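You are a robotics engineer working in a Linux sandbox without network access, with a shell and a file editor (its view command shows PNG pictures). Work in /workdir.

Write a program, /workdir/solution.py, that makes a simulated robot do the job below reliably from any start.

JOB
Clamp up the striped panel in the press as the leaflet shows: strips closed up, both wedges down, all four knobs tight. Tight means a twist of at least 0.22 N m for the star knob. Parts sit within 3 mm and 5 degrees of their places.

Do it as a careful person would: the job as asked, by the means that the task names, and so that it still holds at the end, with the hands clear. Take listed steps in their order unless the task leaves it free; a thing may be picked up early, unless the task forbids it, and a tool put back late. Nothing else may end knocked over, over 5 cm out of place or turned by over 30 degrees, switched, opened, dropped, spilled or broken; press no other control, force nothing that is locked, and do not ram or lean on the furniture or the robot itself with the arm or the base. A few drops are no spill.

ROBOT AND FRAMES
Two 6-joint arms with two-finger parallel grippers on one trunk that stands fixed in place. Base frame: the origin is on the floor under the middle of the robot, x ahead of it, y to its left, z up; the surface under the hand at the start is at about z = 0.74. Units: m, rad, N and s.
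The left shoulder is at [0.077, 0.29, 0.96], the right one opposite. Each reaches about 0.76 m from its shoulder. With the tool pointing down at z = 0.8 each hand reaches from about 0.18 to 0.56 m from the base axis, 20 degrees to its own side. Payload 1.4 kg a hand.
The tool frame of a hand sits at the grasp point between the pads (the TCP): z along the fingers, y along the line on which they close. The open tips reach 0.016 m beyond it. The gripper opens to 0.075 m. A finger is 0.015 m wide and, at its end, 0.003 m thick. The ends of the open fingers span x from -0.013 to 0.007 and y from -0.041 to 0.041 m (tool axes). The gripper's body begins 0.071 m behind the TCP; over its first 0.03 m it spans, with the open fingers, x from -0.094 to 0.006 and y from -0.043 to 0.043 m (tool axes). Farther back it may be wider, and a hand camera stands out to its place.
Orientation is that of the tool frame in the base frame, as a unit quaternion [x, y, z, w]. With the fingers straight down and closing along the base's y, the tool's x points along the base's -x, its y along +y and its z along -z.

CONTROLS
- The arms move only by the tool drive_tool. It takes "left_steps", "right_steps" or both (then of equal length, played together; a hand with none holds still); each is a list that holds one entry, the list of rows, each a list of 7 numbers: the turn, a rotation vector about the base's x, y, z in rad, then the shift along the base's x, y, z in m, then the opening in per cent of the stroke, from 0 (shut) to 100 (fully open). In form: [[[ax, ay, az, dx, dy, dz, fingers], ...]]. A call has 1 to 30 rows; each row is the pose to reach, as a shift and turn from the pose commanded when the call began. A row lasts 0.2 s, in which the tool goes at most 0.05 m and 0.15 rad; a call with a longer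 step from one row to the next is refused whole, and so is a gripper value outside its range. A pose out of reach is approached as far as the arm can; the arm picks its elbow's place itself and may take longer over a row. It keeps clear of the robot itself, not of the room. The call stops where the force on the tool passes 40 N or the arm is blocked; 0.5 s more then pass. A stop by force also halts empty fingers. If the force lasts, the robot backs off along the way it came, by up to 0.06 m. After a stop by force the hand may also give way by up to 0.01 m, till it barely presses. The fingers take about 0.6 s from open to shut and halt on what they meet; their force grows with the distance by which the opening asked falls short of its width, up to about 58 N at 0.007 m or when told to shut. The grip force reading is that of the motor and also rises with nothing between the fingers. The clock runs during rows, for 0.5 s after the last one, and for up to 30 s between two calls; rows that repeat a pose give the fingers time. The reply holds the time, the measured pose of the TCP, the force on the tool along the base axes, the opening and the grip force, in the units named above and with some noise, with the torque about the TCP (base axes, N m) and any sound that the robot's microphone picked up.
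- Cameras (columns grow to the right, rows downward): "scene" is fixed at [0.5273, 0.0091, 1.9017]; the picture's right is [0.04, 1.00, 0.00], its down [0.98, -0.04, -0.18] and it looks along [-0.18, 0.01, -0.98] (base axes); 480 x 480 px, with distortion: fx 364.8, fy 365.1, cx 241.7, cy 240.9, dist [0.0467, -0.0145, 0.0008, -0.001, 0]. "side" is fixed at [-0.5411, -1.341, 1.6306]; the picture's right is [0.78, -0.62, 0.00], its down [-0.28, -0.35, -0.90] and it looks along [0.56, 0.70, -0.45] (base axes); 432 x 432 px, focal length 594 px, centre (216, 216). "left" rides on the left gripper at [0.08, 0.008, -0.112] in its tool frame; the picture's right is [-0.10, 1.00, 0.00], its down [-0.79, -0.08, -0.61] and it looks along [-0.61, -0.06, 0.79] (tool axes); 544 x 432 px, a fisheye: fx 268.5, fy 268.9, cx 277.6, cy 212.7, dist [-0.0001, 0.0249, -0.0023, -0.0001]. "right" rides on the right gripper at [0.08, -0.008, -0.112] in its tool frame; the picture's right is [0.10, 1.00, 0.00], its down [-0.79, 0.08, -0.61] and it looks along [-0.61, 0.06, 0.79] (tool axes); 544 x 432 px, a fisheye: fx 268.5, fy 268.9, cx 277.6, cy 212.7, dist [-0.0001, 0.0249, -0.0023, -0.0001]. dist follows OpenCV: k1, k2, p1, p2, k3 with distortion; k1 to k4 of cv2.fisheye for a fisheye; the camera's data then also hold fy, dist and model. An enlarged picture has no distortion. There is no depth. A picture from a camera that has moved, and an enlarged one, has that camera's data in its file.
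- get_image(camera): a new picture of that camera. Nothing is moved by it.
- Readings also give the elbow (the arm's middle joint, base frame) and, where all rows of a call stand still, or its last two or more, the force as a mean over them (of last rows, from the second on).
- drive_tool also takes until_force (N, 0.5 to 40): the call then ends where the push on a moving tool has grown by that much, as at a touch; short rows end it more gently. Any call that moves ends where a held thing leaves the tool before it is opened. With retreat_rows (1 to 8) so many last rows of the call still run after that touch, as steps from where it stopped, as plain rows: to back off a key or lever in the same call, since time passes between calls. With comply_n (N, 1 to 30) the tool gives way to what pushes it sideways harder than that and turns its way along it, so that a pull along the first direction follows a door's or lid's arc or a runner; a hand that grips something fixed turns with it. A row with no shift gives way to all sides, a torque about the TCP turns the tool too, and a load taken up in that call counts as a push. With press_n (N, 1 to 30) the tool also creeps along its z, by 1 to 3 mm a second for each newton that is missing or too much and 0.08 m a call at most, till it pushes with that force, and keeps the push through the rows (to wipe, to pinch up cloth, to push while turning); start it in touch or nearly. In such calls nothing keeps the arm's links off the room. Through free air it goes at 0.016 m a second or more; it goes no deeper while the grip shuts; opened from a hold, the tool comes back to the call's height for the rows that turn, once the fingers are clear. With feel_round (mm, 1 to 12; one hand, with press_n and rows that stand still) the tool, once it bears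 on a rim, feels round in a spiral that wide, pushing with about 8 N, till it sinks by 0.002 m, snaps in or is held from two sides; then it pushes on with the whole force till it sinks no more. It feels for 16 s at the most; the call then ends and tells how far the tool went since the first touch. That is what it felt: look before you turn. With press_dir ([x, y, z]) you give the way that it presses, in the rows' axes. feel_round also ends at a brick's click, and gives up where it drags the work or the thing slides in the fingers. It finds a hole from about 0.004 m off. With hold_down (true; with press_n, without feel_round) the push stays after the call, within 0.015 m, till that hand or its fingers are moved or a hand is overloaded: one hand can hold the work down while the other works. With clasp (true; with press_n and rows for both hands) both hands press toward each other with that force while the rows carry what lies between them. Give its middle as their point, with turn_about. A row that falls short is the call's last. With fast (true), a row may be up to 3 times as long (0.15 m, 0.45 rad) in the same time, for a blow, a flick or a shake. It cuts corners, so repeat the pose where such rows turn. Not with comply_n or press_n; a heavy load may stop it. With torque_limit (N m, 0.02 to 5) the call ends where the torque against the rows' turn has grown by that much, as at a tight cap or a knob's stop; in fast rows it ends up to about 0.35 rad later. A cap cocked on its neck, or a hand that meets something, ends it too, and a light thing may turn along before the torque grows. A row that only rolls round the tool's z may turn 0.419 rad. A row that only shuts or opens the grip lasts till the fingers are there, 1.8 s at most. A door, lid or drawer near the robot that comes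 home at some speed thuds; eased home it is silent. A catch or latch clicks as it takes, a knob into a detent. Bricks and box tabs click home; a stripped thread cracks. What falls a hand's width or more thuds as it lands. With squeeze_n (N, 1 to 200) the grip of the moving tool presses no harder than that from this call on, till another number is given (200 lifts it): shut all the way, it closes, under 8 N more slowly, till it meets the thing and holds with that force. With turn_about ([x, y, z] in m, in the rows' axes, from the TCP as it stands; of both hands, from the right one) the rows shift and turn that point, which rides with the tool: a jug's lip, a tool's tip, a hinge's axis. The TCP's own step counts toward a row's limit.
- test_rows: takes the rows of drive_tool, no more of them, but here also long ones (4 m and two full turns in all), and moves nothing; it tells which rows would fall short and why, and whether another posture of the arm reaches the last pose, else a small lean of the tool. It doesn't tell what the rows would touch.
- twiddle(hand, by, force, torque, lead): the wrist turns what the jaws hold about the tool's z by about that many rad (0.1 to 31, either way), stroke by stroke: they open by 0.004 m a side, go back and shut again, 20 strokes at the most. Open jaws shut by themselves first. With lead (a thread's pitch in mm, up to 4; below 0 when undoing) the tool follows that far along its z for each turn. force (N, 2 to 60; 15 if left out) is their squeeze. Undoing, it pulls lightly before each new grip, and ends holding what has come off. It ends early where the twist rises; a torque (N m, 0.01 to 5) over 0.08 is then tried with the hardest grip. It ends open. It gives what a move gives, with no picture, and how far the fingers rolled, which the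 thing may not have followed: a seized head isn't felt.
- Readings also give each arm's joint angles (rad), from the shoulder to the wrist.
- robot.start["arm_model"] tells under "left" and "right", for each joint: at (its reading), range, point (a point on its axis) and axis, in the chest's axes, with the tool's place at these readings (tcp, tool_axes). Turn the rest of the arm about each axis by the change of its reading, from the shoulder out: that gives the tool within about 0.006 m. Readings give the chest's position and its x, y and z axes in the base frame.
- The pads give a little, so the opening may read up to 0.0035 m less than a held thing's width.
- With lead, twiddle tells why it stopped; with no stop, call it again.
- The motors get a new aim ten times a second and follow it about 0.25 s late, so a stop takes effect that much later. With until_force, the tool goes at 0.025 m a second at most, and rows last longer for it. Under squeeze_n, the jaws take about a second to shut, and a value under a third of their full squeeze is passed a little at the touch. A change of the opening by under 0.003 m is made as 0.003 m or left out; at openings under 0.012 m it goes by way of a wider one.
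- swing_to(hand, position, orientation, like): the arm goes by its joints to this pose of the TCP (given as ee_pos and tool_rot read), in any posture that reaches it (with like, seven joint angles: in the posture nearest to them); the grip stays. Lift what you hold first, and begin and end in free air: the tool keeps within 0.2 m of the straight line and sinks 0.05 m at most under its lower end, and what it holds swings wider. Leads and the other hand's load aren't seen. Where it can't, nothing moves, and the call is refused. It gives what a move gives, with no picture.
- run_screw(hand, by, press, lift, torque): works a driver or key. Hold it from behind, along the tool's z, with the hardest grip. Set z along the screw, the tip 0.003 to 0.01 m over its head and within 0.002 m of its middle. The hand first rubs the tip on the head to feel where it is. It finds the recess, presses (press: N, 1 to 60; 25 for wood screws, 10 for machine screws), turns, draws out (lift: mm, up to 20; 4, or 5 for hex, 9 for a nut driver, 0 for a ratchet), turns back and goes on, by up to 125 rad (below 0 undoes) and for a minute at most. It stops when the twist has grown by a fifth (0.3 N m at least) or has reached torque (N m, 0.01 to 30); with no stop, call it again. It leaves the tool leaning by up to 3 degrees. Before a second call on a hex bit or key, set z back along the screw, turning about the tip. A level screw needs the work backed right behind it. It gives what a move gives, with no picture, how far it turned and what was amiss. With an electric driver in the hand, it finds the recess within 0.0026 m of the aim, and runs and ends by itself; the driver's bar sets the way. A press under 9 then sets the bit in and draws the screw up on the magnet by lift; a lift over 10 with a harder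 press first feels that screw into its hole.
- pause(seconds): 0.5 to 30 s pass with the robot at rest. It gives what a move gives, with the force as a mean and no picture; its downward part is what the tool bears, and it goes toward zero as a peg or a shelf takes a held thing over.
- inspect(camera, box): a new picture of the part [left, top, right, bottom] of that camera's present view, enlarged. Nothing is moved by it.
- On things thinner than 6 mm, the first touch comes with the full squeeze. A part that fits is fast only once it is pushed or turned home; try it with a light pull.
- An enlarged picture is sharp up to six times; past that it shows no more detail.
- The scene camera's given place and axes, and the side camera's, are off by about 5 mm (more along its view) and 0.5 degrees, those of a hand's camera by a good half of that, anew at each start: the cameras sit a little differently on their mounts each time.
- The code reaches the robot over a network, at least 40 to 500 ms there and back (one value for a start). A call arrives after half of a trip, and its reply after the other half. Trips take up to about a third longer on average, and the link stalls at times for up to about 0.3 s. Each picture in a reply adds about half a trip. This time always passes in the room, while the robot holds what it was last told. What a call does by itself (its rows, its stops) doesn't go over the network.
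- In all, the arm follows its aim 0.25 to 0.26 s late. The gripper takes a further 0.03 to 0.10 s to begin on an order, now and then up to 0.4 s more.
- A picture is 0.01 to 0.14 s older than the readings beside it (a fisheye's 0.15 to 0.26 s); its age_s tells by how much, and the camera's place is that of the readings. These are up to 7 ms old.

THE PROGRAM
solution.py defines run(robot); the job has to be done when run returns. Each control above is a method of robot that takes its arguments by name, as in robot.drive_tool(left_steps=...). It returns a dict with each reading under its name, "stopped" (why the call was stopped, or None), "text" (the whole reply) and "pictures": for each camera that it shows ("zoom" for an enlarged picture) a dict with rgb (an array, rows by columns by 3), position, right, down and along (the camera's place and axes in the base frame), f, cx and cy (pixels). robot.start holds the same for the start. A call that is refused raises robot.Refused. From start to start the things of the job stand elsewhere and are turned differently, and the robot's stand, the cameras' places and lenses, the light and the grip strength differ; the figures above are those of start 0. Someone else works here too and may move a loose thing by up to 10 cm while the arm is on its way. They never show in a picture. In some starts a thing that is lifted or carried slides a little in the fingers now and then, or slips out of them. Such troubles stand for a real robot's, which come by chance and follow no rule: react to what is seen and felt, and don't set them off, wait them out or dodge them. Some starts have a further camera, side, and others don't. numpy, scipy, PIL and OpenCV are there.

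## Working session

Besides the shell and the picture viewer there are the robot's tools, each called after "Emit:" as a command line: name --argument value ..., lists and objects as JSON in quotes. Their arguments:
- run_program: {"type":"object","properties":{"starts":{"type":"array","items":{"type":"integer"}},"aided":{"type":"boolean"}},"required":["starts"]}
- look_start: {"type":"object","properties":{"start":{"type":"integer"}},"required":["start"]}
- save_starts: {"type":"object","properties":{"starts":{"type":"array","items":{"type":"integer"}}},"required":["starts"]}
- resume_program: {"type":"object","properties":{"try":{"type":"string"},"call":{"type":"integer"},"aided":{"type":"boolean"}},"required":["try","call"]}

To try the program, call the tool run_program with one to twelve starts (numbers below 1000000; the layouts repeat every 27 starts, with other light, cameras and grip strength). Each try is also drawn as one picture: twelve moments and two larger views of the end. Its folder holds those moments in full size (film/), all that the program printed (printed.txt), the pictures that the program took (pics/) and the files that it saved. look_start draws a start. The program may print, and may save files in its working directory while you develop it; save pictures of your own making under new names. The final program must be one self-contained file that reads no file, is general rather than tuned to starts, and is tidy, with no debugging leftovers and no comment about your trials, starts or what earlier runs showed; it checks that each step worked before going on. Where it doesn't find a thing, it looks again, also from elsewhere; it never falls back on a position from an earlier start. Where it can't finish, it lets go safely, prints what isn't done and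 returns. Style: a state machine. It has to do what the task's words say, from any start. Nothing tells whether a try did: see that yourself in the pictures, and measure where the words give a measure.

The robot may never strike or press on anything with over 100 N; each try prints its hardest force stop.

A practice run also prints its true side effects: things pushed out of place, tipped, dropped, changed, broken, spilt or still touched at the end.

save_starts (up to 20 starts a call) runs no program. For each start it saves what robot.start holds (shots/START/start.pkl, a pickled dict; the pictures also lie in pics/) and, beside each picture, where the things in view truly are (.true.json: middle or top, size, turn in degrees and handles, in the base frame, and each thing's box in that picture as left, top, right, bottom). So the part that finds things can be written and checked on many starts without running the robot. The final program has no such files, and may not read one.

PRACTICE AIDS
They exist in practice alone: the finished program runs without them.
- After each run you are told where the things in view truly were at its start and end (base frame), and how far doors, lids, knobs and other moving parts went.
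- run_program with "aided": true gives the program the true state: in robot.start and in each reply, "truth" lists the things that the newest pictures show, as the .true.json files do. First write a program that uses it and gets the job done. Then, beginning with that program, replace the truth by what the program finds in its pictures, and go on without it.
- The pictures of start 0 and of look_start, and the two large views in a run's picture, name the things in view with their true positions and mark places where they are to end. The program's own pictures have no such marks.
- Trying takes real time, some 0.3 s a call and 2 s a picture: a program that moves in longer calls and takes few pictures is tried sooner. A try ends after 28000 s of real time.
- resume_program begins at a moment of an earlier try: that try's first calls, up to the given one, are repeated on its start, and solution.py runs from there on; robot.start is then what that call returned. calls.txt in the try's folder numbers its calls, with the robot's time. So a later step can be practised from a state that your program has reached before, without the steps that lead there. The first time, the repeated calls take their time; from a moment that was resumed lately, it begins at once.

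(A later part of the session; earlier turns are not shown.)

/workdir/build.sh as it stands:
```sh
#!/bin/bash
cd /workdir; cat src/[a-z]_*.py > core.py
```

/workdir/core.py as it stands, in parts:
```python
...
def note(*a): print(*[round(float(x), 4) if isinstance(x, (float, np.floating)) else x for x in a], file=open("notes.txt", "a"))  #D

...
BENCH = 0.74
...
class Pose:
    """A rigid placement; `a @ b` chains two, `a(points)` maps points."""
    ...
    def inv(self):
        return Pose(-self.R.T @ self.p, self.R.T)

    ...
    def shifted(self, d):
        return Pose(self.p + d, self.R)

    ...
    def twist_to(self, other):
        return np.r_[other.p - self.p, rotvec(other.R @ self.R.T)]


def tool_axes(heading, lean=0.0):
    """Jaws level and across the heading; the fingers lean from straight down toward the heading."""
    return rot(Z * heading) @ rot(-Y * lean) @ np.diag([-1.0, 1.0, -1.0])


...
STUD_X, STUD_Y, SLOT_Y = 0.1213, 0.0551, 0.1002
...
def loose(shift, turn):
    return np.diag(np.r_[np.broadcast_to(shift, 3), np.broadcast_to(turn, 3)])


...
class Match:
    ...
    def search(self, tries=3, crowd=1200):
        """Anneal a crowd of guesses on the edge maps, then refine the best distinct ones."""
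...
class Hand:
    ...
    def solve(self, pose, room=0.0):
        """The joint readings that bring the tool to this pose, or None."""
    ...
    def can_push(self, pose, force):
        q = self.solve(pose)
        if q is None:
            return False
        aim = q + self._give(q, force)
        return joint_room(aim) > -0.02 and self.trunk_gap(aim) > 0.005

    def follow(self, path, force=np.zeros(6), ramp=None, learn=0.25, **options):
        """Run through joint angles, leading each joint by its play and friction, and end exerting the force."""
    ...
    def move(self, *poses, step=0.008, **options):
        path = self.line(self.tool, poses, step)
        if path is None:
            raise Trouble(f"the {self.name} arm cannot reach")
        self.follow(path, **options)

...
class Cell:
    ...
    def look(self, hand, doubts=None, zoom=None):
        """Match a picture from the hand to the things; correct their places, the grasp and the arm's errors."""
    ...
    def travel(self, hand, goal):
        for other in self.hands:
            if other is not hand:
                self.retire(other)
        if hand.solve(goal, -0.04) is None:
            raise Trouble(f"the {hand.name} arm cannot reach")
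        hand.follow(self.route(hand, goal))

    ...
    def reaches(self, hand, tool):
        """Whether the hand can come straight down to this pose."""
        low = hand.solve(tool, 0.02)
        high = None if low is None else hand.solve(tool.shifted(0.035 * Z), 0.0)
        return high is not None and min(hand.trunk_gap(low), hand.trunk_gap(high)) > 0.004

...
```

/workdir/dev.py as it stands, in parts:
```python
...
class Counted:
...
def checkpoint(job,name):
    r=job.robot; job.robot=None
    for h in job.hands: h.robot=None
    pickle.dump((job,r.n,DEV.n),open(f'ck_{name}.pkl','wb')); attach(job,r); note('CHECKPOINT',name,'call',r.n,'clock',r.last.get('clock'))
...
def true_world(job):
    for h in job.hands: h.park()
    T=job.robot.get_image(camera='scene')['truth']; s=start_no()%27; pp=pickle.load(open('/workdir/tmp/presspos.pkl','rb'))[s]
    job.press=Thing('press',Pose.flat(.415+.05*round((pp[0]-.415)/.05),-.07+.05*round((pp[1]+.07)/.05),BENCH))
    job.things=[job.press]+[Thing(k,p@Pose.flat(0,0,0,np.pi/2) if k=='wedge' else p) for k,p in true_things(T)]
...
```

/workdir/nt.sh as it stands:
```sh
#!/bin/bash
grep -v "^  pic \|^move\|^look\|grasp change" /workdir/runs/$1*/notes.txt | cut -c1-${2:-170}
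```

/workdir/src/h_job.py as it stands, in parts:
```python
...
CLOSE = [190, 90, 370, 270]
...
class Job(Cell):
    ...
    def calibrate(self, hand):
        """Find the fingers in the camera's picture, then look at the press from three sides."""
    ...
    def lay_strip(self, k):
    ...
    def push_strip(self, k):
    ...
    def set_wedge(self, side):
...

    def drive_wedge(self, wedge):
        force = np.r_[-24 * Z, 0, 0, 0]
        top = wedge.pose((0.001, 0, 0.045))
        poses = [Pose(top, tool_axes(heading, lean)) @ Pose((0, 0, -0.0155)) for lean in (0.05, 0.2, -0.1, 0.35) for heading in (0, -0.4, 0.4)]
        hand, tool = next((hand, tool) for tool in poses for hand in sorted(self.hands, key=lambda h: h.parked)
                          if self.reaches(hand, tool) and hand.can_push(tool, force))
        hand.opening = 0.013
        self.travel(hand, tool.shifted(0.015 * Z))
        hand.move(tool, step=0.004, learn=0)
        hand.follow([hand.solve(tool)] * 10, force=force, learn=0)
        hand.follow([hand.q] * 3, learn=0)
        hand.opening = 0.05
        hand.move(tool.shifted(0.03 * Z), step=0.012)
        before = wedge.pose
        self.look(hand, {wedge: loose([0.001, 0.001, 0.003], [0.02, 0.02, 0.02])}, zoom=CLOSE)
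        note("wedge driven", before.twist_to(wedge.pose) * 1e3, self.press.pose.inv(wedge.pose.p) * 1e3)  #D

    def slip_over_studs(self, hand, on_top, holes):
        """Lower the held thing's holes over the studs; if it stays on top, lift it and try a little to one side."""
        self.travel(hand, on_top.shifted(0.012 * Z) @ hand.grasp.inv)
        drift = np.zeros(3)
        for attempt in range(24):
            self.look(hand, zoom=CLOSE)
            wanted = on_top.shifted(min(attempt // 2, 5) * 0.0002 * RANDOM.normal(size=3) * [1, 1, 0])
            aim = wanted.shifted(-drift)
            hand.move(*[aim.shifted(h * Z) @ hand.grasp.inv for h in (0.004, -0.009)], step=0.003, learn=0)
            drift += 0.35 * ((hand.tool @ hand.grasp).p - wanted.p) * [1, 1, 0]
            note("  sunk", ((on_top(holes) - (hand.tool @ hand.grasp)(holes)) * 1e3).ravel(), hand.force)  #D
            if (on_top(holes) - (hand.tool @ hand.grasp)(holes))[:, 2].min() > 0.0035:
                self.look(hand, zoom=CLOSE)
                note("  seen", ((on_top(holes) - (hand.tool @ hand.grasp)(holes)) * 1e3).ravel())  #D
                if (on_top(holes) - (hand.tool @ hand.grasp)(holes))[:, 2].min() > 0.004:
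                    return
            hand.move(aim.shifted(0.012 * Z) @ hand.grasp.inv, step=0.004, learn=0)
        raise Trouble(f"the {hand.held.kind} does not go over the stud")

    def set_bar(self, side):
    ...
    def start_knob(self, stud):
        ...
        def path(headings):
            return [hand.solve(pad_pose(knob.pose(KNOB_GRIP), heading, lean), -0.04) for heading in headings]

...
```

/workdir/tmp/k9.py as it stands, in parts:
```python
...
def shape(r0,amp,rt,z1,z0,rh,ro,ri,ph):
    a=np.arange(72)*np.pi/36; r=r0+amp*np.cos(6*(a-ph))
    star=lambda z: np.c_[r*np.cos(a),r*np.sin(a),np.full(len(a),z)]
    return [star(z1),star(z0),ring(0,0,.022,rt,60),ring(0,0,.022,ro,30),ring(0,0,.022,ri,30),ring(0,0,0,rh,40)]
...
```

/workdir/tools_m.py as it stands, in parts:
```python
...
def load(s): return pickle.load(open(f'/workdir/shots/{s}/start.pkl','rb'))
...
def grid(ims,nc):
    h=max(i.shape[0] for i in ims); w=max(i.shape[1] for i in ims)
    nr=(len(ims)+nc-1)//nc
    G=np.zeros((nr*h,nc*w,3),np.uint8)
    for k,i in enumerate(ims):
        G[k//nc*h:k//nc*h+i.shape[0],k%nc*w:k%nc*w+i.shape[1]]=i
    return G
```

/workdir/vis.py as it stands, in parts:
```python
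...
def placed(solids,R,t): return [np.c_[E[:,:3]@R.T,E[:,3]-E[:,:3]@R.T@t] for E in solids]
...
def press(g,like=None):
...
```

```bash
cd /workdir && ./nt.sh 028 130; tail -5 runs/028*/printed.txt
```

```text
STROKES [(np.float64(18.0), 'right', 0.45, 22), (np.float64(17.5), 'right', 0.6, 23), (np.float64(16.4), 'right', 0.72, 23), (np.f
stroke [0.08 0.02 0.06 0.06 0.13 0.24 0.53] [-4.8 -5.3  0.6]
   TRUTH {'centre': [0.536, -0.075, 0.821], 'yaw': -33.0, 'tilt': 0, 'foot_top_z': [0.81, 0.832]}
STROKES [(np.float64(31.0), 'right', 0.0, 31), (np.float64(29.1), 'right', -0.15, 31), (np.float64(29.1), 'right', 0.15, 31), (np.
stroke [ 0.08  0.07 -0.    0.09  0.03  0.05  0.1   0.1   0.04  0.05] [ 2.7  0.8 -1.5]
   TRUTH {'centre': [0.294, -0.075, 0.822], 'yaw': 61.0, 'tilt': 0, 'foot_top_z': [0.811, 0.833]}
stroke [0.05 0.09 0.12 0.11 0.09 0.11 0.12 0.13 0.14 0.16] [2.6 0.4 0.1]
   TRUTH {'centre': [0.294, -0.075, 0.821], 'yaw': -152.0, 'tilt': 0, 'foot_top_z': [0.81, 0.832]}
stroke [0.19 0.28 0.36 0.49 0.6 ] [-1.7 -1.6 -0.4]
   TRUTH {'centre': [0.294, -0.075, 0.821], 'yaw': 106.0, 'tilt': 0, 'foot_top_z': [0.81, 0.832]}
STROKES [(np.float64(18.0), 'right', 0.45, 22), (np.float64(17.5), 'right', 0.6, 23), (np.float64(16.4), 'right', 0.72, 23), (np.f
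stroke [0.48] [5.8 1.4 0.1]
   TRUTH {'centre': [0.536, -0.075, 0.821], 'yaw': -49.0, 'tilt': 0, 'foot_top_z': [0.81, 0.832]}
STROKES [(np.float64(31.0), 'right', 0.0, 31), (np.float64(29.1), 'right', -0.15, 31), (np.float64(29.1), 'right', 0.15, 31), (np.
CALL 500 drive_tool ['stopped in row 4 (right hand): the held thing left the tool; the commanded pose is now the measured one']
    self._drive(aims, **options)
    ~~~~~~~~~~~^^^^^^^^^^^^^^^^^
  File "/workdir/core.py", line 718, in _drive
    raise Trouble(f"the {self.name} arm stopped: {reply['stopped']}")
core.Trouble: the right arm stopped: stopped in row 4 (right hand): the held thing left the tool; the commanded pose is now the measured one
```

```bash
cd /workdir && python3 - <<'E'
s=open('src/h_job.py').read()
s=s.replace('''        before = wedge.pose
        self.look(hand, {wedge: loose([0.001, 0.001, 0.003]''','''        before = wedge.pose
        self.look(hand, {wedge: loose([0.001, 0.001, 0.003]''')
open('src/h_job.py','w').write(s)
E
cat tmp/f2.py; cat tmp/t1.py; cat exp_hand.py | head -40; cat tools_m.py; grep -v "^move\|^look\|pic\|grasp" runs/018_start2/notes.txt | head -20;  grep -h -B3 -A3 "wedge driven" runs/017*/notes.txt | cut -c1-200
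```

```text
import sys,re; sys.path.insert(0,'/workdir')
from dev import *
class Fake:
    start=load(0); Refused=Exception
pp=pickle.load(open('/workdir/tmp/presspos.pkl','rb'))
def world(s):
    job=Job(Fake()); p=pp[s]; P=Pose.flat(.415+.05*round((p[0]-.415)/.05),-.07+.05*round((p[1]+.07)/.05),BENCH)
    job.press=Thing('press',P); T={}
    for cam in ('scene','side','left','right'):
        try: tt=truth(s,cam)
        except Exception as e: continue
        for t in tt: T[(t['name'],tuple(t.get('centre',[])))]=t
    job.things=[job.press]+[Thing(k,p@Pose.flat(0,0,0,np.pi/2) if k=='wedge' else p) for k,p in true_things(T.values())]
    return job
def steps(job):
    P=job.press.pose
    for k,(kind,w,ways) in enumerate(PANEL):
        yield kind,P@Pose.flat(min(STRIP_X[k]-(0.014 if k==6 else .022),-.04),0,RUNNER_TOP,ways[0]*np.pi/2),P@Pose.flat(STRIP_X[k],0,RUNNER_TOP,ways[0]*np.pi/2)
    for s in (-1,1): g=P@Pose.flat(PANEL_END_X-.0135,s*SLOT_Y,.016); yield 'wedge',g,g
    for s in (-1,1): g=P@Pose.flat(0,s*STUD_Y,PANEL_TOP); yield 'bar',g,g
    for e in (1,-1):
        for s in (-1,1): g=P@Pose.flat(e*STUD_X,s*STUD_Y,THREAD_START); yield 'knob',g,g
if __name__=='__main__':
  for s in eval(sys.argv[1]):
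    job=world(s); out=[]; t0=time.time()
    for kind,goal,final in steps(job):
        things=job.spare(kind); txt=''
        try:
            for n in range(4):
                t,hold,place,end=job.plan(things,goal)
                txt+=f"{hold.hand.name[0]}{hold.grip.lean:.1f}"[0]+f"{hold.grip.lean*10:.0f}"+(f"({hold.cost:.0f},{end.cost:.0f})" if max(hold.cost,end.cost)>3.5 else '')
                if place is goal: break
                t.pose=place; things=[t]; txt+='>'
        except Trouble as e: txt+='FAIL'; t=things[0]
        t.pose=final; job.placed.append(t); out.append(txt)
    print(s,' '.join(out[:7]),'|',' '.join(out[7:9]),'|',' '.join(out[9:11]),'|',' '.join(out[11:]),f'{time.time()-t0:.0f}s',flush=True)
import sys; sys.path.insert(0,'/workdir')
from core import *; from tools_m import *; import lib,time
q=np.array([.3,.8,1.0,1.2,1.4,.5])
for h,s in SIDE.items(): print(forward(s,q).p-lib.fk(h,q)[0],np.abs(forward(s,q).R-lib.fk(h,q)[1]).max(),inverse(s,forward(s,q))-q)
def find_press(v):
    cam=v.given; S=SHAPES['press']; D=v.edge_maps; best=(-1,)
    for yaw in np.radians(np.arange(-12,13,3)):
        b=Pose.flat(.5,0,BENCH,yaw); eye=b.inv(cam.p); P,T=S.edges(eye); k=~S.hides(P,eye); P,T=P[k][::6],T[k][::6]
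        C=cam.inv(b(P)); t=np.einsum('nij,nj->ni',v.gradient(C),T@b.R.T@cam.R); o=np.round(np.arctan2(t[:,0],-t[:,1])*8/np.pi).astype(int)%8
        G=np.array([[x,y,0] for x in np.arange(-.15,.15,.005) for y in np.arange(-.2,.2,.005)])
        uv=np.round(v.pixels(C+(G@cam.R)[:,None])).astype(int).clip(0,479)
        sc=np.exp(-D[o,uv[...,1],uv[...,0]]**2/3).mean(1); i=sc.argmax()
        if sc[i]>best[0]: best=(sc[i],b.p+G[i],yaw)
    return best
if __name__=='__main__':
  out={}
  for s in range(40):
    v=View(load(s)['pictures']['scene']); t=time.time(); b=find_press(v); out[s]=b[1]; print(s,round(b[0],2),b[1][:2],round(np.degrees(b[2])),end=' | ')
  pickle.dump(out,open('tmp/presspos.pkl','wb'))
from core import *
import pickle
np.set_printoptions(precision=4,suppress=True,linewidth=170)
BAND=np.array([5.5,18.5,9.5,9.5,10.5,9.])*1e-3
class H:
    def __init__(s,robot,name):
        s.robot,s.name,s.side=robot,name,SIDE[name]; s.take(robot.start); s.aim=s.q.copy(); s.dir=np.zeros(6); s.bias=np.array([0,-2.5e-3,0,0,0,0]); s.grip=100
    def take(s,r):
        n=s.name; s.r=r; q=np.delete(r[n+'_joint angles'],2); read=Pose(r[n+'_ee_pos'],Rotation.from_quat(r[n+'_tool_rot']).as_matrix())
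        w=np.r_[[1e4]*3,[1.2e3]*3]
        s.q=q+np.linalg.lstsq(np.r_[jacobian(s.side,q)*w[:,None],np.eye(6)*2e3],np.r_[forward(s.side,q).twist_to(read)*w,np.zeros(6)],rcond=None)[0]
        s.F=np.r_[r[n+'_ft_force'],r[n+'_moment']]; s.w=r[n+'_grip_width']
    def swing(s,pose):
        s.take(s.robot.swing_to(hand=s.name,position=list(pose.p),orientation=list(Rotation.from_matrix(pose.R).as_quat()))); s.aim=inverse(s.side,pose); s.dir=np.zeros(6)
    def send(s,aims,grip=None,**kw):
        s.grip=s.grip if grip is None else grip
        for k in range(0,len(aims),30):
            base=forward(s.side,s.aim); rows=[]
            for a in aims[k:k+30]:
                t=base.twist_to(forward(s.side,a)); rows.append([*map(float,t[3:]),*map(float,t[:3]),s.grip])
            r=s.robot.drive_tool(**{s.name+'_steps':[rows]},**kw); s.take(r); s.aim=np.array(aims[k:k+30][-1])
            if r['stopped']: print('stopped',r['stopped']); break
    def goq(s,q,v=.035,w=.11,grip=None,hold=0,nmin=1):
        d=q-s.q; s.dir=np.where(np.abs(d)>1.5e-3,np.sign(d),0)
        end=np.where(s.dir!=0,q+s.dir*BAND+s.bias,s.aim)
        n=nmin
        while True:
            A=[s.aim+(end-s.aim)*k/n for k in range(n+1)]; P=[forward(s.side,a) for a in A]; T=np.array([a.twist_to(b) for a,b in zip(P,P[1:])])
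            f=max(np.linalg.norm(T[:,:3],axis=1).max()/v,np.linalg.norm(T[:,3:],axis=1).max()/w)
            if f<=1: break
            n=max(n+1,int(n*f))
        s.send(A[1:]+A[-1:]*hold,grip)
def tiles(robot):
    r=robot.get_image(camera='scene'); v=View(r['pictures']['scene']); out=[r['pictures']['scene']]
    for x in (.17,.51):
        for y in (-.68,-.36,-.04,.28):
            uv=v.pixels(v.given.inv(box(x,x+.34,y,y+.32,BENCH,BENCH+.02))); lo,hi=np.clip(uv.min(0)-2,0,480),np.clip(uv.max(0)+2,0,480)
            if (hi-lo).min()>20: out.append(robot.inspect(camera='scene',box=[int(a) for a in (*lo,*hi)])['pictures']['zoom'])
    return out,r.get('truth')
def park(h): h.swing(Pose([.17,.42*h.side,1.0],tool_axes(.85*h.side)))
import pickle, numpy as np, cv2, json
from PIL import Image
def load(s): return pickle.load(open(f'/workdir/shots/{s}/start.pkl','rb'))
def truth(s,c='scene'): return json.load(open(f'/workdir/shots/{s}/pics/000_{c}.true.json'))['things']
def save(a,n): Image.fromarray(a).save('/workdir/tmp/'+n)
def grid(ims,nc):
    h=max(i.shape[0] for i in ims); w=max(i.shape[1] for i in ims)
    nr=(len(ims)+nc-1)//nc
    G=np.zeros((nr*h,nc*w,3),np.uint8)
    for k,i in enumerate(ims):
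        G[k//nc*h:k//nc*h+i.shape[0],k%nc*w:k%nc*w+i.shape[1]]=i
    return G
WEDGE 1 right 0.45 [-0.    0.    0.05] [ 0.61 -0.39  0.74]
gripped wedge 0.029 0.03 off [-0.47  0.31  0.05]
wedge off by [-3.2   0.34  4.76  6.42  3.55 -6.52]
wedge driven [0. 0. 0. 0. 0. 0.] [-100.2   100.54   20.76]
wedge driven [-0.23  0.11 -0.81  2.48 -2.36 -5.39] [ -97.76 -100.64   14.03]
CHECKPOINT w1 call 203 clock 376.1
BAR -1 right 0.15 [-0.05  0.    0.02] [ 0.36 -0.34  0.74]
gripped bar 0.0257 0.026 off [2.31 0.05 1.07]
bar at [  0.84   1.3   31.13  -2.73 -14.9    5.68]
bar off by [ -0.13   1.57  20.23   1.09 -61.03   8.21]
CHECKPOINT b-1 call 217 clock 398.5
BAR 1 right 0.15 [-0.05  0.    0.02] [ 0.38 -0.39  0.74]
gripped bar 0.0257 0.026 off [ 1.71 -0.03  0.72]
bar at [ 0.1  -0.68 24.19  2.72  1.92  0.35]
bar off by [-0.47 -0.62  0.51  6.63  8.2  -1.23]
CHECKPOINT b1 call 231 clock 421.3
CHECKPOINT k call 246 clock 447.3
```

```bash
cd /workdir && python3 - <<'E'
s=open('src/h_job.py').read()
a=s.index('    def drive_wedge'); b=s.index('    def slip_over_studs')
s=s[:a]+'''    def drive_wedge(self, wedge, newtons):
        force = np.r_[-newtons * Z, 0, 0, 0]
        top = wedge.pose((0.001, 0, 0.045))
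        poses = [Pose(top, tool_axes(heading, lean)) @ Pose((0, 0, -0.0155)) for lean in (0.05, 0.2, -0.1, 0.35) for heading in (0, -0.4, 0.4)]
        hand, tool = next((hand, tool) for tool in poses for hand in sorted(self.hands, key=lambda h: h.parked)
                          if self.reaches(hand, tool) and hand.can_push(tool, force))
        hand.opening = 0.013
        self.travel(hand, tool.shifted(0.015 * Z))
        hand.move(tool, step=0.004, learn=0)
        hand.follow([hand.solve(tool)] * 10, force=force, learn=0)
        hand.follow([hand.q] * 3, learn=0)
        sunk = np.clip(tool.p[2] - hand.tool.p[2], 0, wedge.pose.p[2] - BENCH - 0.014)
        hand.opening = 0.05
        hand.move(tool.shifted(0.03 * Z), step=0.012)
        before = wedge.pose
        wedge.pose = wedge.pose.shifted(sunk * (0.156 * X - Z))
        seen = self.look(hand, {wedge: loose([0.001, 0.001, 0.002], [0.02, 0.02, 0.02])}, zoom=CLOSE)
        note("wedge driven", newtons, sunk, seen[wedge].agree, before.twist_to(wedge.pose) * 1e3, self.press.pose.inv(wedge.pose.p) * 1e3)  #D

'''+s[b:]
open('src/h_job.py','w').write(s)
E
./build.sh; cat > solution.py <<'E'
import sys; sys.path.insert(0,'/workdir')
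from dev import *
def run(robot):
    job=Job(Counted(robot)); true_world(job)
    for h in job.hands: job.calibrate(h)
    try:
        for k in range(7): job.lay_strip(k); job.push_strip(k)
        for s in (-1,1): job.set_wedge(s)
        for n in (14,20,27):
            for w in job.placed[-2:]:
                if n==14 or w.pose.p[2]-BENCH>.017: job.drive_wedge(w,n)
        for s in (-1,1): job.set_bar(s)
        checkpoint(job,'bars')
        for e in (1,-1):
            for s in (-1,1): job.start_knob(np.array([e*STUD_X,s*STUD_Y,0]))
        checkpoint(job,'knobs')
    except Trouble as e:
        note('TROUBLE',e,job.robot.n); checkpoint(job,'trouble')
        for h in job.hands:
            if not h.parked: robot.get_image(camera=h.name)
        robot.get_image(camera='scene')
E
```

```text
(no output)
```

Emit:
run_program --starts '[0,1,3,4,7,8]' --aided true

```text
start 0: the program crashed; ended at 30 s after 15 calls; force stops 0; side effects: none; picture: runs/029_start0/film.png
truly, at the start (base frame, m): wide ash strip middle [0.506, 0.343, 0.749], turned 11.0 degrees; narrow walnut strip middle [0.342, 0.349, 0.749], turned -162.0 degrees; narrow ash strip middle [0.47, -0.206, 0.749], turned -1.0 degrees; wide walnut strip middle [0.393, -0.263, 0.749], turned 3.0 degrees; narrow ash strip middle [0.452, 0.236, 0.749], turned -10.0 degrees; narrow walnut strip middle [0.419, 0.16, 0.749], turned 3.0 degrees; wide ash strip middle [0.425, 0.44, 0.749], turned 179.0 degrees; press wedge middle [0.621, -0.441, 0.763], turned -93.0 degrees; oak clamping bar middle [0.467, -0.337, 0.75], turned -96.0 degrees; press wedge middle [0.311, -0.138, 0.763], turned 19.0 degrees; oak clamping bar middle [0.435, -0.394, 0.75], turned -90.0 degrees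; star knob middle [0.442, -0.487, 0.751], turned -8.0 degrees; star knob middle [0.629, -0.222, 0.751], turned -93.0 degrees; star knob middle [0.327, -0.513, 0.751], turned -93.0 degrees; star knob middle [0.286, -0.456, 0.751], turned 7.0 degrees; model divider middle [0.345, -0.623, 0.8], turned -90.0 degrees
truly, at the end (base frame, m): wide ash strip middle [0.506, 0.343, 0.749], turned 11.0 degrees; narrow walnut strip middle [0.342, 0.349, 0.749], turned -162.0 degrees; narrow ash strip middle [0.47, -0.206, 0.749], turned -1.0 degrees; wide walnut strip middle [0.393, -0.263, 0.749], turned 3.0 degrees; narrow ash strip middle [0.452, 0.236, 0.749], turned -10.0 degrees; narrow walnut strip middle [0.419, 0.16, 0.749], turned 3.0 degrees; wide ash strip middle [0.425, 0.44, 0.749], turned 179.0 degrees; press wedge middle [0.621, -0.441, 0.763], turned -93.0 degrees; oak clamping bar middle [0.467, -0.337, 0.75], turned -96.0 degrees; press wedge middle [0.311, -0.138, 0.763], turned 19.0 degrees; oak clamping bar middle [0.435, -0.394, 0.75], turned -90.0 degrees; star knob middle [0.442, -0.487, 0.751], turned -8.0 degrees; star knob middle [0.629, -0.222, 0.751], turned -93.0 degrees; star knob middle [0.327, -0.513, 0.751], turned -93.0 degrees; star knob middle [0.286, -0.456, 0.751], turned 7.0 degrees; leaflet middle [0.732, 0.04, 0.873], turned -94.0 degrees
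Traceback (most recent call last):
  File "solution.py", line 5, in run
    for h in job.hands: job.calibrate(h)
                        ~~~~~~~~~~~~~^^^
  File "/workdir/core.py", line 1082, in calibrate
    self.look(hand)
    ~~~~~~~~~^^^^^^
  File "/workdir/core.py", line 870, in look
    note("look", hand.name, "agree", match.agree, "cam", camera.twist_to(match.camera) * 1e3, [(t.kind, round(i.seen), round(float(i.agree), 2)) for t, i in items.items() if i.seen > 10])  #D
                                     ^^^^^^^^^^^
AttributeError: 'Match' object has no attribute 'agree'

start 1: the program crashed; ended at 11 s after 6 calls; force stops 0; side effects: none; picture: runs/029_start1/film.png
truly, at the start (base frame, m): wide ash strip middle [0.425, 0.296, 0.749], turned 0.0 degrees; narrow walnut strip middle [0.519, 0.476, 0.749], turned -21.0 degrees; narrow ash strip middle [0.439, -0.21, 0.749], turned 0.0 degrees; wide walnut strip middle [0.425, -0.271, 0.749], turned -1.0 degrees; narrow ash strip middle [0.432, 0.235, 0.749], turned 0.0 degrees; narrow walnut strip middle [0.536, 0.139, 0.749], turned -1.0 degrees; wide ash strip middle [0.425, 0.419, 0.749], turned -180.0 degrees; press wedge middle [0.462, -0.444, 0.763], turned 127.0 degrees; oak clamping bar middle [0.435, -0.336, 0.75], turned -90.0 degrees; press wedge middle [0.604, -0.327, 0.763], turned -109.0 degrees; oak clamping bar middle [0.435, -0.394, 0.75], turned -90.0 degrees; star knob middle [0.283, -0.495, 0.751], turned 73.0 degrees; star knob middle [0.458, -0.523, 0.751], turned -1.0 degrees; star knob middle [0.567, -0.481, 0.751], turned 94.0 degrees; star knob middle [0.375, -0.463, 0.751], turned -10.0 degrees; model divider middle [0.345, -0.623, 0.8], turned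 -90.0 degrees
truly, at the end (base frame, m): wide ash strip middle [0.425, 0.296, 0.749], turned 0.0 degrees; narrow walnut strip middle [0.519, 0.476, 0.749], turned -21.0 degrees; narrow ash strip middle [0.439, -0.21, 0.749], turned 0.0 degrees; wide walnut strip middle [0.425, -0.271, 0.749], turned -1.0 degrees; narrow ash strip middle [0.432, 0.235, 0.749], turned 0.0 degrees; narrow walnut strip middle [0.536, 0.139, 0.749], turned -1.0 degrees; wide ash strip middle [0.425, 0.419, 0.749], turned -180.0 degrees; press wedge middle [0.462, -0.444, 0.763], turned 127.0 degrees; oak clamping bar middle [0.435, -0.336, 0.75], turned -90.0 degrees; press wedge middle [0.604, -0.327, 0.763], turned -109.0 degrees; oak clamping bar middle [0.435, -0.394, 0.75], turned -90.0 degrees; star knob middle [0.283, -0.495, 0.751], turned 73.0 degrees; star knob middle [0.458, -0.523, 0.751], turned -1.0 degrees; star knob middle [0.567, -0.481, 0.751], turned 94.0 degrees; star knob middle [0.375, -0.463, 0.751], turned -10.0 degrees; model divider middle [0.345, -0.623, 0.8], turned -90.0 degrees
Traceback (most recent call last):
  File "solution.py", line 5, in run
    for h in job.hands: job.calibrate(h)
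                        ~~~~~~~~~~~~~^^^
  File "/workdir/core.py", line 1082, in calibrate
    self.look(hand)
    ~~~~~~~~~^^^^^^
  File "/workdir/core.py", line 870, in look
    note("look", hand.name, "agree", match.agree, "cam", camera.twist_to(match.camera) * 1e3, [(t.kind, round(i.seen), round(float(i.agree), 2)) for t, i in items.items() if i.seen > 10])  #D
                                     ^^^^^^^^^^^
AttributeError: 'Match' object has no attribute 'agree'

start 3: the program ran to its end; ended at 118 s after 61 calls; force stops 0; side effects: none; picture: runs/029_start3/film.png
truly, at the start (base frame, m): wide ash strip middle [0.475, 0.296, 0.749], turned 0.0 degrees; narrow walnut strip middle [0.465, 0.482, 0.749], turned 175.0 degrees; narrow ash strip middle [0.489, -0.21, 0.749], turned 0.0 degrees; wide walnut strip middle [0.475, -0.271, 0.749], turned -1.0 degrees; narrow ash strip middle [0.482, 0.235, 0.749], turned 0.0 degrees; narrow walnut strip middle [0.45, 0.16, 0.749], turned -1.0 degrees; wide ash strip middle [0.475, 0.419, 0.749], turned -180.0 degrees; press wedge middle [0.706, -0.332, 0.763], turned 164.0 degrees; oak clamping bar middle [0.485, -0.336, 0.75], turned -90.0 degrees; press wedge middle [0.635, -0.465, 0.763], turned -31.0 degrees; oak clamping bar middle [0.485, -0.394, 0.75], turned -90.0 degrees; star knob middle [0.314, -0.353, 0.751], turned 82.0 degrees; star knob middle [0.422, -0.491, 0.751], turned -149.0 degrees; star knob middle [0.334, -0.455, 0.751], turned -92.0 degrees; star knob middle [0.692, -0.403, 0.751], turned -127.0 degrees; model divider middle [0.395, -0.623, 0.8], turned -90.0 degrees
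truly, at the end (base frame, m): wide ash strip middle [0.605, -0.021, 0.781], turned -90.0 degrees; narrow walnut strip middle [0.577, -0.02, 0.781], turned 90.0 degrees; narrow ash strip middle [0.489, -0.21, 0.749], turned 0.0 degrees; wide walnut strip middle [0.475, -0.271, 0.749], turned -1.0 degrees; narrow ash strip middle [0.482, 0.235, 0.749], turned 0.0 degrees; narrow walnut strip middle [0.45, 0.16, 0.749], turned -1.0 degrees; wide ash strip middle [0.475, 0.419, 0.749], turned -180.0 degrees; press wedge middle [0.706, -0.332, 0.763], turned 164.0 degrees; oak clamping bar middle [0.485, -0.336, 0.75], turned -90.0 degrees; press wedge middle [0.635, -0.465, 0.763], turned -31.0 degrees; oak clamping bar middle [0.485, -0.394, 0.75], turned -90.0 degrees; star knob middle [0.314, -0.353, 0.751], turned 82.0 degrees; star knob middle [0.422, -0.491, 0.751], turned -149.0 degrees; star knob middle [0.334, -0.455, 0.751], turned -92.0 degrees; star knob middle [0.692, -0.403, 0.751], turned -127.0 degrees; model divider middle [0.395, -0.623, 0.8], turned -90.0 degrees

start 4: the program ran to its end; ended at 325 s after 168 calls; force stops 0; side effects: striped panel leaflet is still touched; picture: runs/029_start4/film.png
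truly, at the start (base frame, m): wide ash strip middle [0.372, 0.379, 0.749], turned -17.0 degrees; narrow walnut strip middle [0.649, 0.431, 0.749], turned 172.0 degrees; narrow ash strip middle [0.439, -0.158, 0.749], turned 7.0 degrees; wide walnut strip middle [0.445, -0.229, 0.749], turned 3.0 degrees; narrow ash strip middle [0.402, 0.234, 0.749], turned 1.0 degrees; narrow walnut strip middle [0.287, 0.04, 0.749], turned 86.0 degrees; wide ash strip middle [0.53, 0.479, 0.749], turned -175.0 degrees; press wedge middle [0.694, -0.266, 0.763], turned -178.0 degrees; oak clamping bar middle [0.393, -0.299, 0.75], turned -91.0 degrees; press wedge middle [0.363, -0.462, 0.763], turned -2.0 degrees; oak clamping bar middle [0.442, -0.349, 0.75], turned -90.0 degrees; star knob middle [0.326, -0.407, 0.751], turned -108.0 degrees; star knob middle [0.683, -0.33, 0.751], turned 79.0 degrees; star knob middle [0.524, -0.428, 0.751], turned -29.0 degrees; star knob middle [0.273, -0.187, 0.751], turned -5.0 degrees; model divider middle [0.345, -0.573, 0.8], turned -90.0 degrees
truly, at the end (base frame, m): wide ash strip middle [0.555, 0.03, 0.781], turned -90.0 degrees; narrow walnut strip middle [0.427, 0.031, 0.781], turned 90.0 degrees; narrow ash strip middle [0.504, 0.03, 0.781], turned 90.0 degrees; wide walnut strip middle [0.477, 0.03, 0.781], turned 90.0 degrees; narrow ash strip middle [0.45, 0.031, 0.781], turned -90.0 degrees; narrow walnut strip middle [0.527, 0.031, 0.781], turned 90.0 degrees; wide ash strip middle [0.399, 0.03, 0.781], turned 90.0 degrees; press wedge middle [0.724, -0.376, 0.763], turned -172.0 degrees; oak clamping bar middle [0.393, -0.299, 0.75], turned -91.0 degrees; press wedge middle [0.368, -0.07, 0.782], turned -90.0 degrees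; oak clamping bar middle [0.442, -0.349, 0.75], turned -90.0 degrees; star knob middle [0.326, -0.407, 0.751], turned -108.0 degrees; star knob middle [0.693, -0.392, 0.751], turned 41.0 degrees; star knob middle [0.524, -0.428, 0.751], turned -29.0 degrees; star knob middle [0.273, -0.187, 0.751], turned -5.0 degrees; leaflet middle [0.745, -0.155, 0.873], turned -82.0 degrees

start 7: the program crashed; ended at 24 s after 15 calls; force stops 0; side effects: none; picture: runs/029_start7/film.png
truly, at the start (base frame, m): wide ash strip middle [0.37, 0.293, 0.749], turned 0.0 degrees; narrow walnut strip middle [0.466, 0.355, 0.749], turned 166.0 degrees; narrow ash strip middle [0.393, -0.245, 0.749], turned -8.0 degrees; wide walnut strip middle [0.255, -0.412, 0.749], turned -92.0 degrees; narrow ash strip middle [0.382, 0.235, 0.749], turned 0.0 degrees; narrow walnut strip middle [0.347, 0.168, 0.749], turned 11.0 degrees; wide ash strip middle [0.381, 0.433, 0.749], turned 179.0 degrees; press wedge middle [0.488, -0.377, 0.763], turned -51.0 degrees; oak clamping bar middle [0.566, -0.542, 0.75], turned -97.0 degrees; press wedge middle [0.637, -0.317, 0.763], turned 79.0 degrees; oak clamping bar middle [0.557, -0.346, 0.75], turned 1.0 degrees; star knob middle [0.338, -0.495, 0.751], turned -116.0 degrees; star knob middle [0.694, -0.332, 0.751], turned -52.0 degrees; star knob middle [0.34, -0.353, 0.751], turned -85.0 degrees; star knob middle [0.424, -0.315, 0.751], turned 8.0 degrees; model divider middle [0.295, -0.623, 0.8], turned -90.0 degrees
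truly, at the end (base frame, m): wide ash strip middle [0.37, 0.293, 0.749], turned 0.0 degrees; narrow walnut strip middle [0.466, 0.355, 0.749], turned 166.0 degrees; narrow ash strip middle [0.393, -0.245, 0.749], turned -8.0 degrees; wide walnut strip middle [0.255, -0.412, 0.749], turned -92.0 degrees; narrow ash strip middle [0.382, 0.235, 0.749], turned 0.0 degrees; narrow walnut strip middle [0.347, 0.168, 0.749], turned 11.0 degrees; wide ash strip middle [0.381, 0.433, 0.749], turned 179.0 degrees; press wedge middle [0.488, -0.377, 0.763], turned -51.0 degrees; oak clamping bar middle [0.566, -0.542, 0.75], turned -97.0 degrees; press wedge middle [0.637, -0.317, 0.763], turned 79.0 degrees; oak clamping bar middle [0.557, -0.346, 0.75], turned 1.0 degrees; star knob middle [0.338, -0.495, 0.751], turned -116.0 degrees; star knob middle [0.694, -0.332, 0.751], turned -52.0 degrees; star knob middle [0.34, -0.353, 0.751], turned -85.0 degrees; star knob middle [0.424, -0.315, 0.751], turned 8.0 degrees; leaflet middle [0.724, -0.058, 0.873], turned -84.0 degrees
Traceback (most recent call last):
  File "solution.py", line 5, in run
    for h in job.hands: job.calibrate(h)
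                        ~~~~~~~~~~~~~^^^
  File "/workdir/core.py", line 1082, in calibrate
    self.look(hand)
    ~~~~~~~~~^^^^^^
  File "/workdir/core.py", line 870, in look
    note("look", hand.name, "agree", match.agree, "cam", camera.twist_to(match.camera) * 1e3, [(t.kind, round(i.seen), round(float(i.agree), 2)) for t, i in items.items() if i.seen > 10])  #D
                                     ^^^^^^^^^^^
AttributeError: 'Match' object has no attribute 'agree'

start 8: the program crashed; ended at 10 s after 6 calls; force stops 0; side effects: none; picture: runs/029_start8/film.png
truly, at the start (base frame, m): wide ash strip middle [0.387, 0.3, 0.749], turned 5.0 degrees; narrow walnut strip middle [0.389, 0.373, 0.749], turned -4.0 degrees; narrow ash strip middle [0.429, -0.205, 0.749], turned -3.0 degrees; wide walnut strip middle [0.437, -0.277, 0.749], turned 5.0 degrees; narrow ash strip middle [0.415, 0.223, 0.749], turned 2.0 degrees; narrow walnut strip middle [0.607, 0.26, 0.749], turned -83.0 degrees; wide ash strip middle [0.415, 0.435, 0.749], turned 178.0 degrees; press wedge middle [0.605, -0.432, 0.763], turned 128.0 degrees; oak clamping bar middle [0.4, -0.345, 0.75], turned -87.0 degrees; press wedge middle [0.445, -0.543, 0.763], turned 30.0 degrees; oak clamping bar middle [0.419, -0.409, 0.75], turned -87.0 degrees; star knob middle [0.42, -0.479, 0.751], turned 72.0 degrees; star knob middle [0.328, -0.545, 0.751], turned -15.0 degrees; star knob middle [0.623, -0.245, 0.751], turned -80.0 degrees; star knob middle [0.623, -0.316, 0.751], turned 174.0 degrees; model divider middle [0.345, -0.623, 0.8], turned -90.0 degrees
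truly, at the end (base frame, m): wide ash strip middle [0.387, 0.3, 0.749], turned 5.0 degrees; narrow walnut strip middle [0.389, 0.373, 0.749], turned -4.0 degrees; narrow ash strip middle [0.429, -0.205, 0.749], turned -3.0 degrees; wide walnut strip middle [0.437, -0.277, 0.749], turned 5.0 degrees; narrow ash strip middle [0.415, 0.223, 0.749], turned 2.0 degrees; narrow walnut strip middle [0.607, 0.26, 0.749], turned -83.0 degrees; wide ash strip middle [0.415, 0.435, 0.749], turned 178.0 degrees; press wedge middle [0.605, -0.432, 0.763], turned 128.0 degrees; oak clamping bar middle [0.4, -0.345, 0.75], turned -87.0 degrees; press wedge middle [0.445, -0.543, 0.763], turned 30.0 degrees; oak clamping bar middle [0.419, -0.409, 0.75], turned -87.0 degrees; star knob middle [0.42, -0.479, 0.751], turned 72.0 degrees; star knob middle [0.328, -0.545, 0.751], turned -15.0 degrees; star knob middle [0.623, -0.245, 0.751], turned -80.0 degrees; star knob middle [0.623, -0.316, 0.751], turned 174.0 degrees; model divider middle [0.345, -0.623, 0.8], turned -90.0 degrees
Traceback (most recent call last):
  File "solution.py", line 5, in run
    for h in job.hands: job.calibrate(h)
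                        ~~~~~~~~~~~~~^^^
  File "/workdir/core.py", line 1082, in calibrate
    self.look(hand)
    ~~~~~~~~~^^^^^^
  File "/workdir/core.py", line 870, in look
    note("look", hand.name, "agree", match.agree, "cam", camera.twist_to(match.camera) * 1e3, [(t.kind, round(i.seen), round(float(i.agree), 2)) for t, i in items.items() if i.seen > 10])  #D
                                     ^^^^^^^^^^^
AttributeError: 'Match' object has no attribute 'agree'
```

```bash
cd /workdir; for d in runs/029*; do echo == $d; grep -v "^  pic \|^move\|^look\|grasp change" $d/notes.txt | tail -4 | cut -c1-200; tail -3 $d/printed.txt; done
```

```text
== runs/029_start0
    note("look", hand.name, "agree", match.agree, "cam", camera.twist_to(match.camera) * 1e3, [(t.kind, round(i.seen), round(float(i.agree), 2)) for t, i in items.items() if i.seen > 10])  #D
                                     ^^^^^^^^^^^
AttributeError: 'Match' object has no attribute 'agree'
== runs/029_start1
    note("look", hand.name, "agree", match.agree, "cam", camera.twist_to(match.camera) * 1e3, [(t.kind, round(i.seen), round(float(i.agree), 2)) for t, i in items.items() if i.seen > 10])  #D
                                     ^^^^^^^^^^^
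AttributeError: 'Match' object has no attribute 'agree'
== runs/029_start3
pushed off by [-0.16 -0.5   0.    0.    0.   -1.77]
FETCH narrow ash right lean 0.15 cost 0.0 0.0 [ 0.49 -0.21  0.74] direct
TROUBLE the narrow ash is not where it was 59
CHECKPOINT trouble call 59 clock 116.1
== runs/029_start4
wedge off by [-1.68 -0.58  4.52  1.19  7.13 -0.72]
FETCH wedge right lean 0.72 cost 0.0 0.0 [ 0.69 -0.27  0.74] (array([ 0.57, -0.25,  0.74]), np.float64(0.0))
TROUBLE the right camera does not show what was expected 166
CHECKPOINT trouble call 166 clock 323.5
== runs/029_start7
    note("look", hand.name, "agree", match.agree, "cam", camera.twist_to(match.camera) * 1e3, [(t.kind, round(i.seen), round(float(i.agree), 2)) for t, i in items.items() if i.seen > 10])  #D
                                     ^^^^^^^^^^^
AttributeError: 'Match' object has no attribute 'agree'
== runs/029_start8
    note("look", hand.name, "agree", match.agree, "cam", camera.twist_to(match.camera) * 1e3, [(t.kind, round(i.seen), round(float(i.agree), 2)) for t, i in items.items() if i.seen > 10])  #D
                                     ^^^^^^^^^^^
AttributeError: 'Match' object has no attribute 'agree'
```

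```bash
cd /workdir && for s in 3 4; do grep -v "grasp change" runs/029_start$s/notes.txt | tail -7 | cut -c1-330; ls runs/029_start$s/*.jpg | tail -1; ls runs/029_start$s/pics | tail -4; done; python3 - <<'E'
import cv2,glob,numpy as np
a=[cv2.imread(sorted(glob.glob(f'/workdir/runs/029_start{s}/m*.jpg'))[-1]) for s in (3,4)]
cv2.imwrite('/workdir/tmp/v.jpg',np.hstack([cv2.resize(x,None,fx=.75,fy=.75,interpolation=cv2.INTER_AREA) for x in a]))
E
```

```text
pushed off by [-0.16 -0.5   0.    0.    0.   -1.77]
FETCH narrow ash right lean 0.15 cost 0.0 0.0 [ 0.49 -0.21  0.74] direct
move right 12 dq [-1.54  6.12 -3.88  7.01  3.83 -2.85] dp [-1.03 -1.62 -1.52] F [ 0.6 -0.3  2. ] [-0.07  0.06 -0.03] w 0.042
look right agree 0.736 cam [-0.75 -1.46 -0.71 -3.64 -0.94  0.39] [('press', 637, 0.76), ('wide ash', 70, 0.98), ('narrow walnut', 204, 0.76), ('narrow ash', 198, 0.08), ('wide walnut', 185, 0.75), ('bar', 188, 0.97), ('bar', 195, 0.99)]
  pic 15
TROUBLE the narrow ash is not where it was 59
CHECKPOINT trouble call 59 clock 116.1
runs/029_start3/m015.jpg
075_right.json
075_right.png
076_scene.json
076_scene.png
wedge off by [-1.68 -0.58  4.52  1.19  7.13 -0.72]
FETCH wedge right lean 0.72 cost 0.0 0.0 [ 0.69 -0.27  0.74] (array([ 0.57, -0.25,  0.74]), np.float64(0.0))
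move right 16 dq [  5.05 -20.3   -0.05  -5.97 -22.31   1.89] dp [ 3.37  7.16 13.01] F [-6.   0.5  2.7] [ 0.05 -0.01 -0.01] w 0.0431
look right agree 0.3473 cam [-0.15 -0.71  0.36 -1.26 -0.44  0.12] [('wedge', 110, 0.54), ('knob', 129, 0.19)]
  pic 38
TROUBLE the right camera does not show what was expected 166
CHECKPOINT trouble call 166 clock 323.5
runs/029_start4/m038.jpg
200_right.json
200_right.png
201_scene.json
201_scene.png
```

View /workdir/tmp/v.jpg

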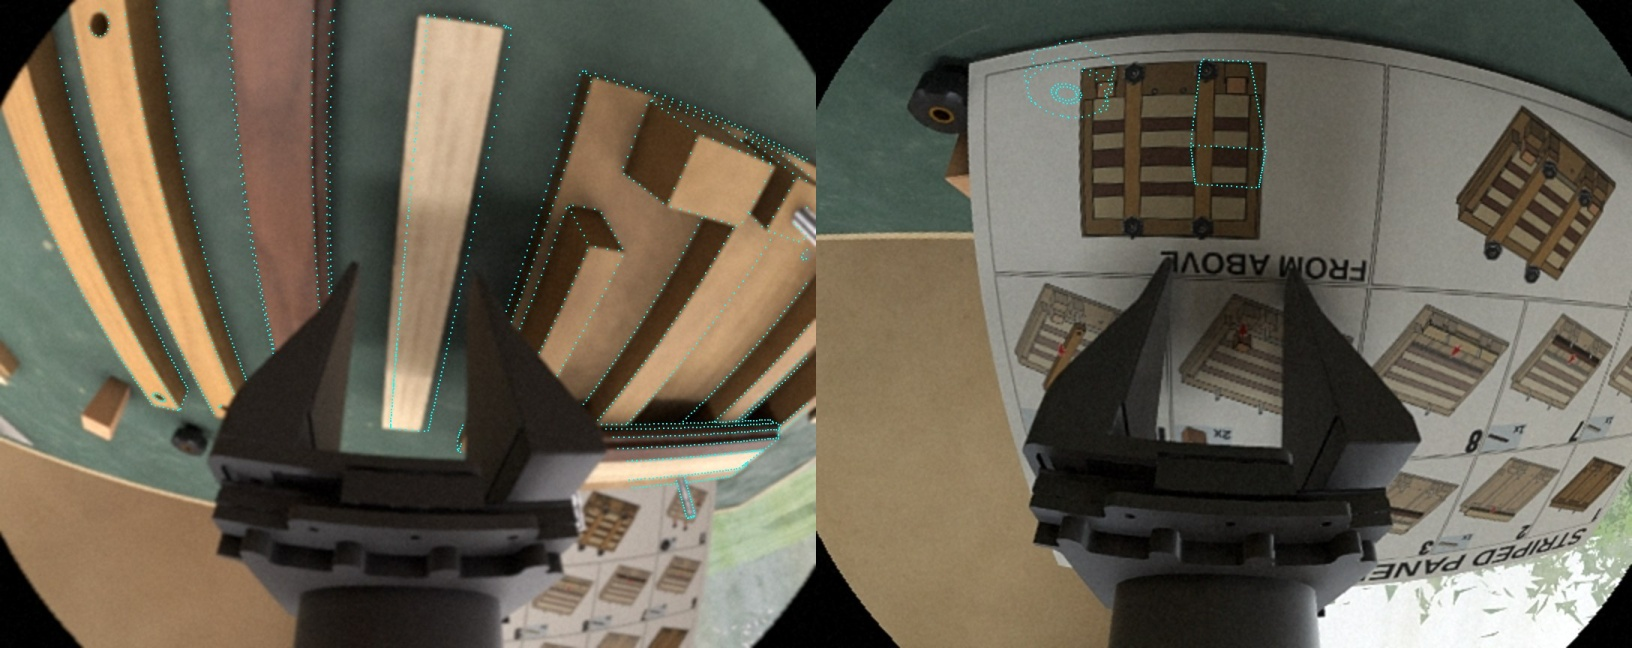

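```bash
cd /workdir && ls runs/029_start4/film; python3 - <<'E'
import cv2,glob,numpy as np
f=sorted(glob.glob('/workdir/runs/029_start4/pics/*scene.png')); print(f)
a=[cv2.imread(x)[170:470,0:440] for x in (f[0],f[1],f[-1])]
cv2.imwrite('/workdir/tmp/v.jpg',np.hstack([cv2.resize(x,None,fx=1.3,fy=1.3,interpolation=cv2.INTER_CUBIC) for x in a]))
import json
for s in range(27):
    out=[]
    for c in ('scene','side','left','right'):
        try: T=json.load(open(f'/workdir/shots/{s}/pics/000_{c}.true.json'))['things']
        except: continue
        out+=[t for t in T if 'leaf' in t['name']]
    if out: print(s,{k:v for k,v in out[0].items() if k not in('box','name')})
E
```

```text
00_0s.png
01_17s.png
02_50s.png
03_67s.png
04_86s.png
05_106s.png
06_133s.png
07_166s.png
08_203s.png
09_239s.png
10_300s.png
11_325s.png
['/workdir/runs/029_start4/pics/000_scene.png', '/workdir/runs/029_start4/pics/003_scene.png', '/workdir/runs/029_start4/pics/201_scene.png']
```

View /workdir/tmp/v.jpg

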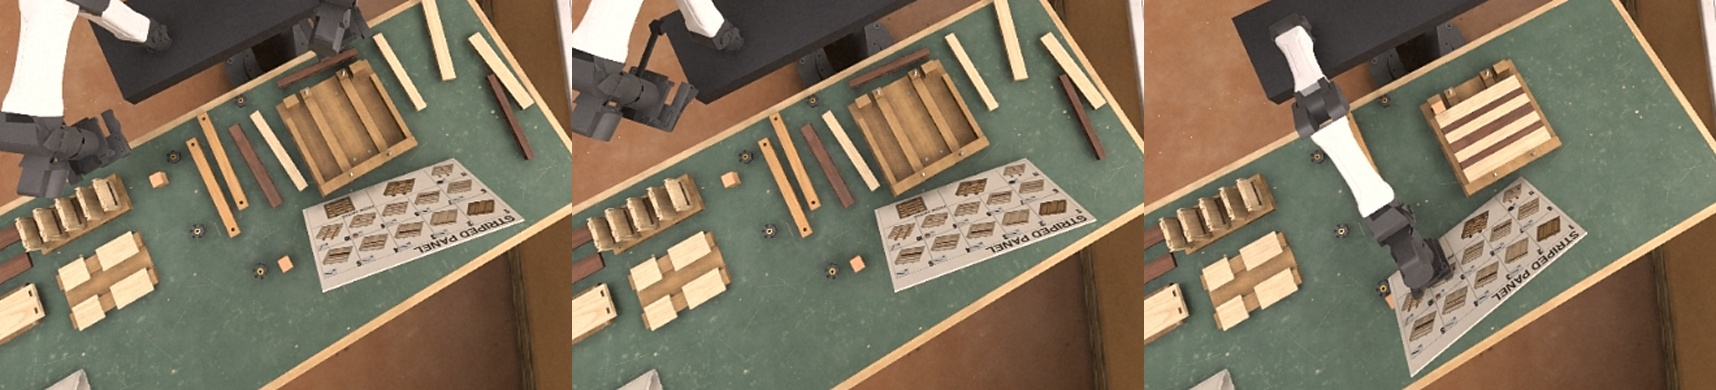

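```bash
cd /workdir && python3 - <<'E'
import cv2,glob,numpy as np
from tools_m import grid
f=sorted(glob.glob('/workdir/runs/029_start4/film/*.png'))
a=[cv2.imread(x) for x in f]; print(a[0].shape)
cv2.imwrite('/workdir/tmp/v.jpg',grid([cv2.resize(x,(330,330*x.shape[0]//x.shape[1]),interpolation=cv2.INTER_AREA) for x in a[2:]],5))
E
./nt.sh 029_start4 | grep FETCH; grep -n "^move" runs/029_start4/notes.txt | awk '{print}' | cut -c1-150 | python3 -c "
import sys,re
for l in sys.stdin:
    m=re.search(r'dp \[([^]]*)\]',l); d=[float(x) for x in m.group(1).split()]
    if max(map(abs,d))>5: print(l,end='')"
```

```text
(400, 640, 3)
FETCH wide ash left lean 0.15 cost 0.0 0.0 [0.37 0.38 0.74] direct
FETCH narrow walnut right lean 0.15 cost 0.0 0.0 [0.29 0.04 0.74] direct
FETCH narrow ash right lean 0.15 cost 0.0 0.0 [ 0.44 -0.16  0.74] direct
FETCH wide walnut right lean 0.15 cost 0.0 0.0 [ 0.44 -0.23  0.74] direct
FETCH narrow ash left lean 0.15 cost 0.0 0.0 [0.4  0.23 0.74] direct
FETCH narrow walnut left lean 0.45 cost 2.5 0.0 [0.65 0.43 0.74] direct
FETCH wide ash left lean 0.15 cost 0.0 0.0 [0.53 0.48 0.74] direct
FETCH wedge right lean 0.15 cost 2.8335 0.0 [ 0.36 -0.46  0.74] direct
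FETCH wedge right lean 0.72 cost 0.0 0.0 [ 0.69 -0.27  0.74] (array([ 0.57, -0.25,  0.74]), np.float64(0.0))
14:move right 12 dq [  1.85 -11.41  -5.48   6.2    1.74   0.66] dp [-0.23  0.79  7.1 ] F [2.2 2.9 1.5] [-0.03  0.03  0.02] w 0.075
204:move right 14 dq [  2.72 -14.81  -5.67  23.27   4.35   0.13] dp [-1.34 -0.49  6.72] F [-0.8  0.4  3.8] [-0.13 -0.01 -0.09] w 0.0291
210:move right 16 dq [  5.05 -20.3   -0.05  -5.97 -22.31   1.89] dp [ 3.37  7.16 13.01] F [-6.   0.5  2.7] [ 0.05 -0.01 -0.01] w 0.0431
```

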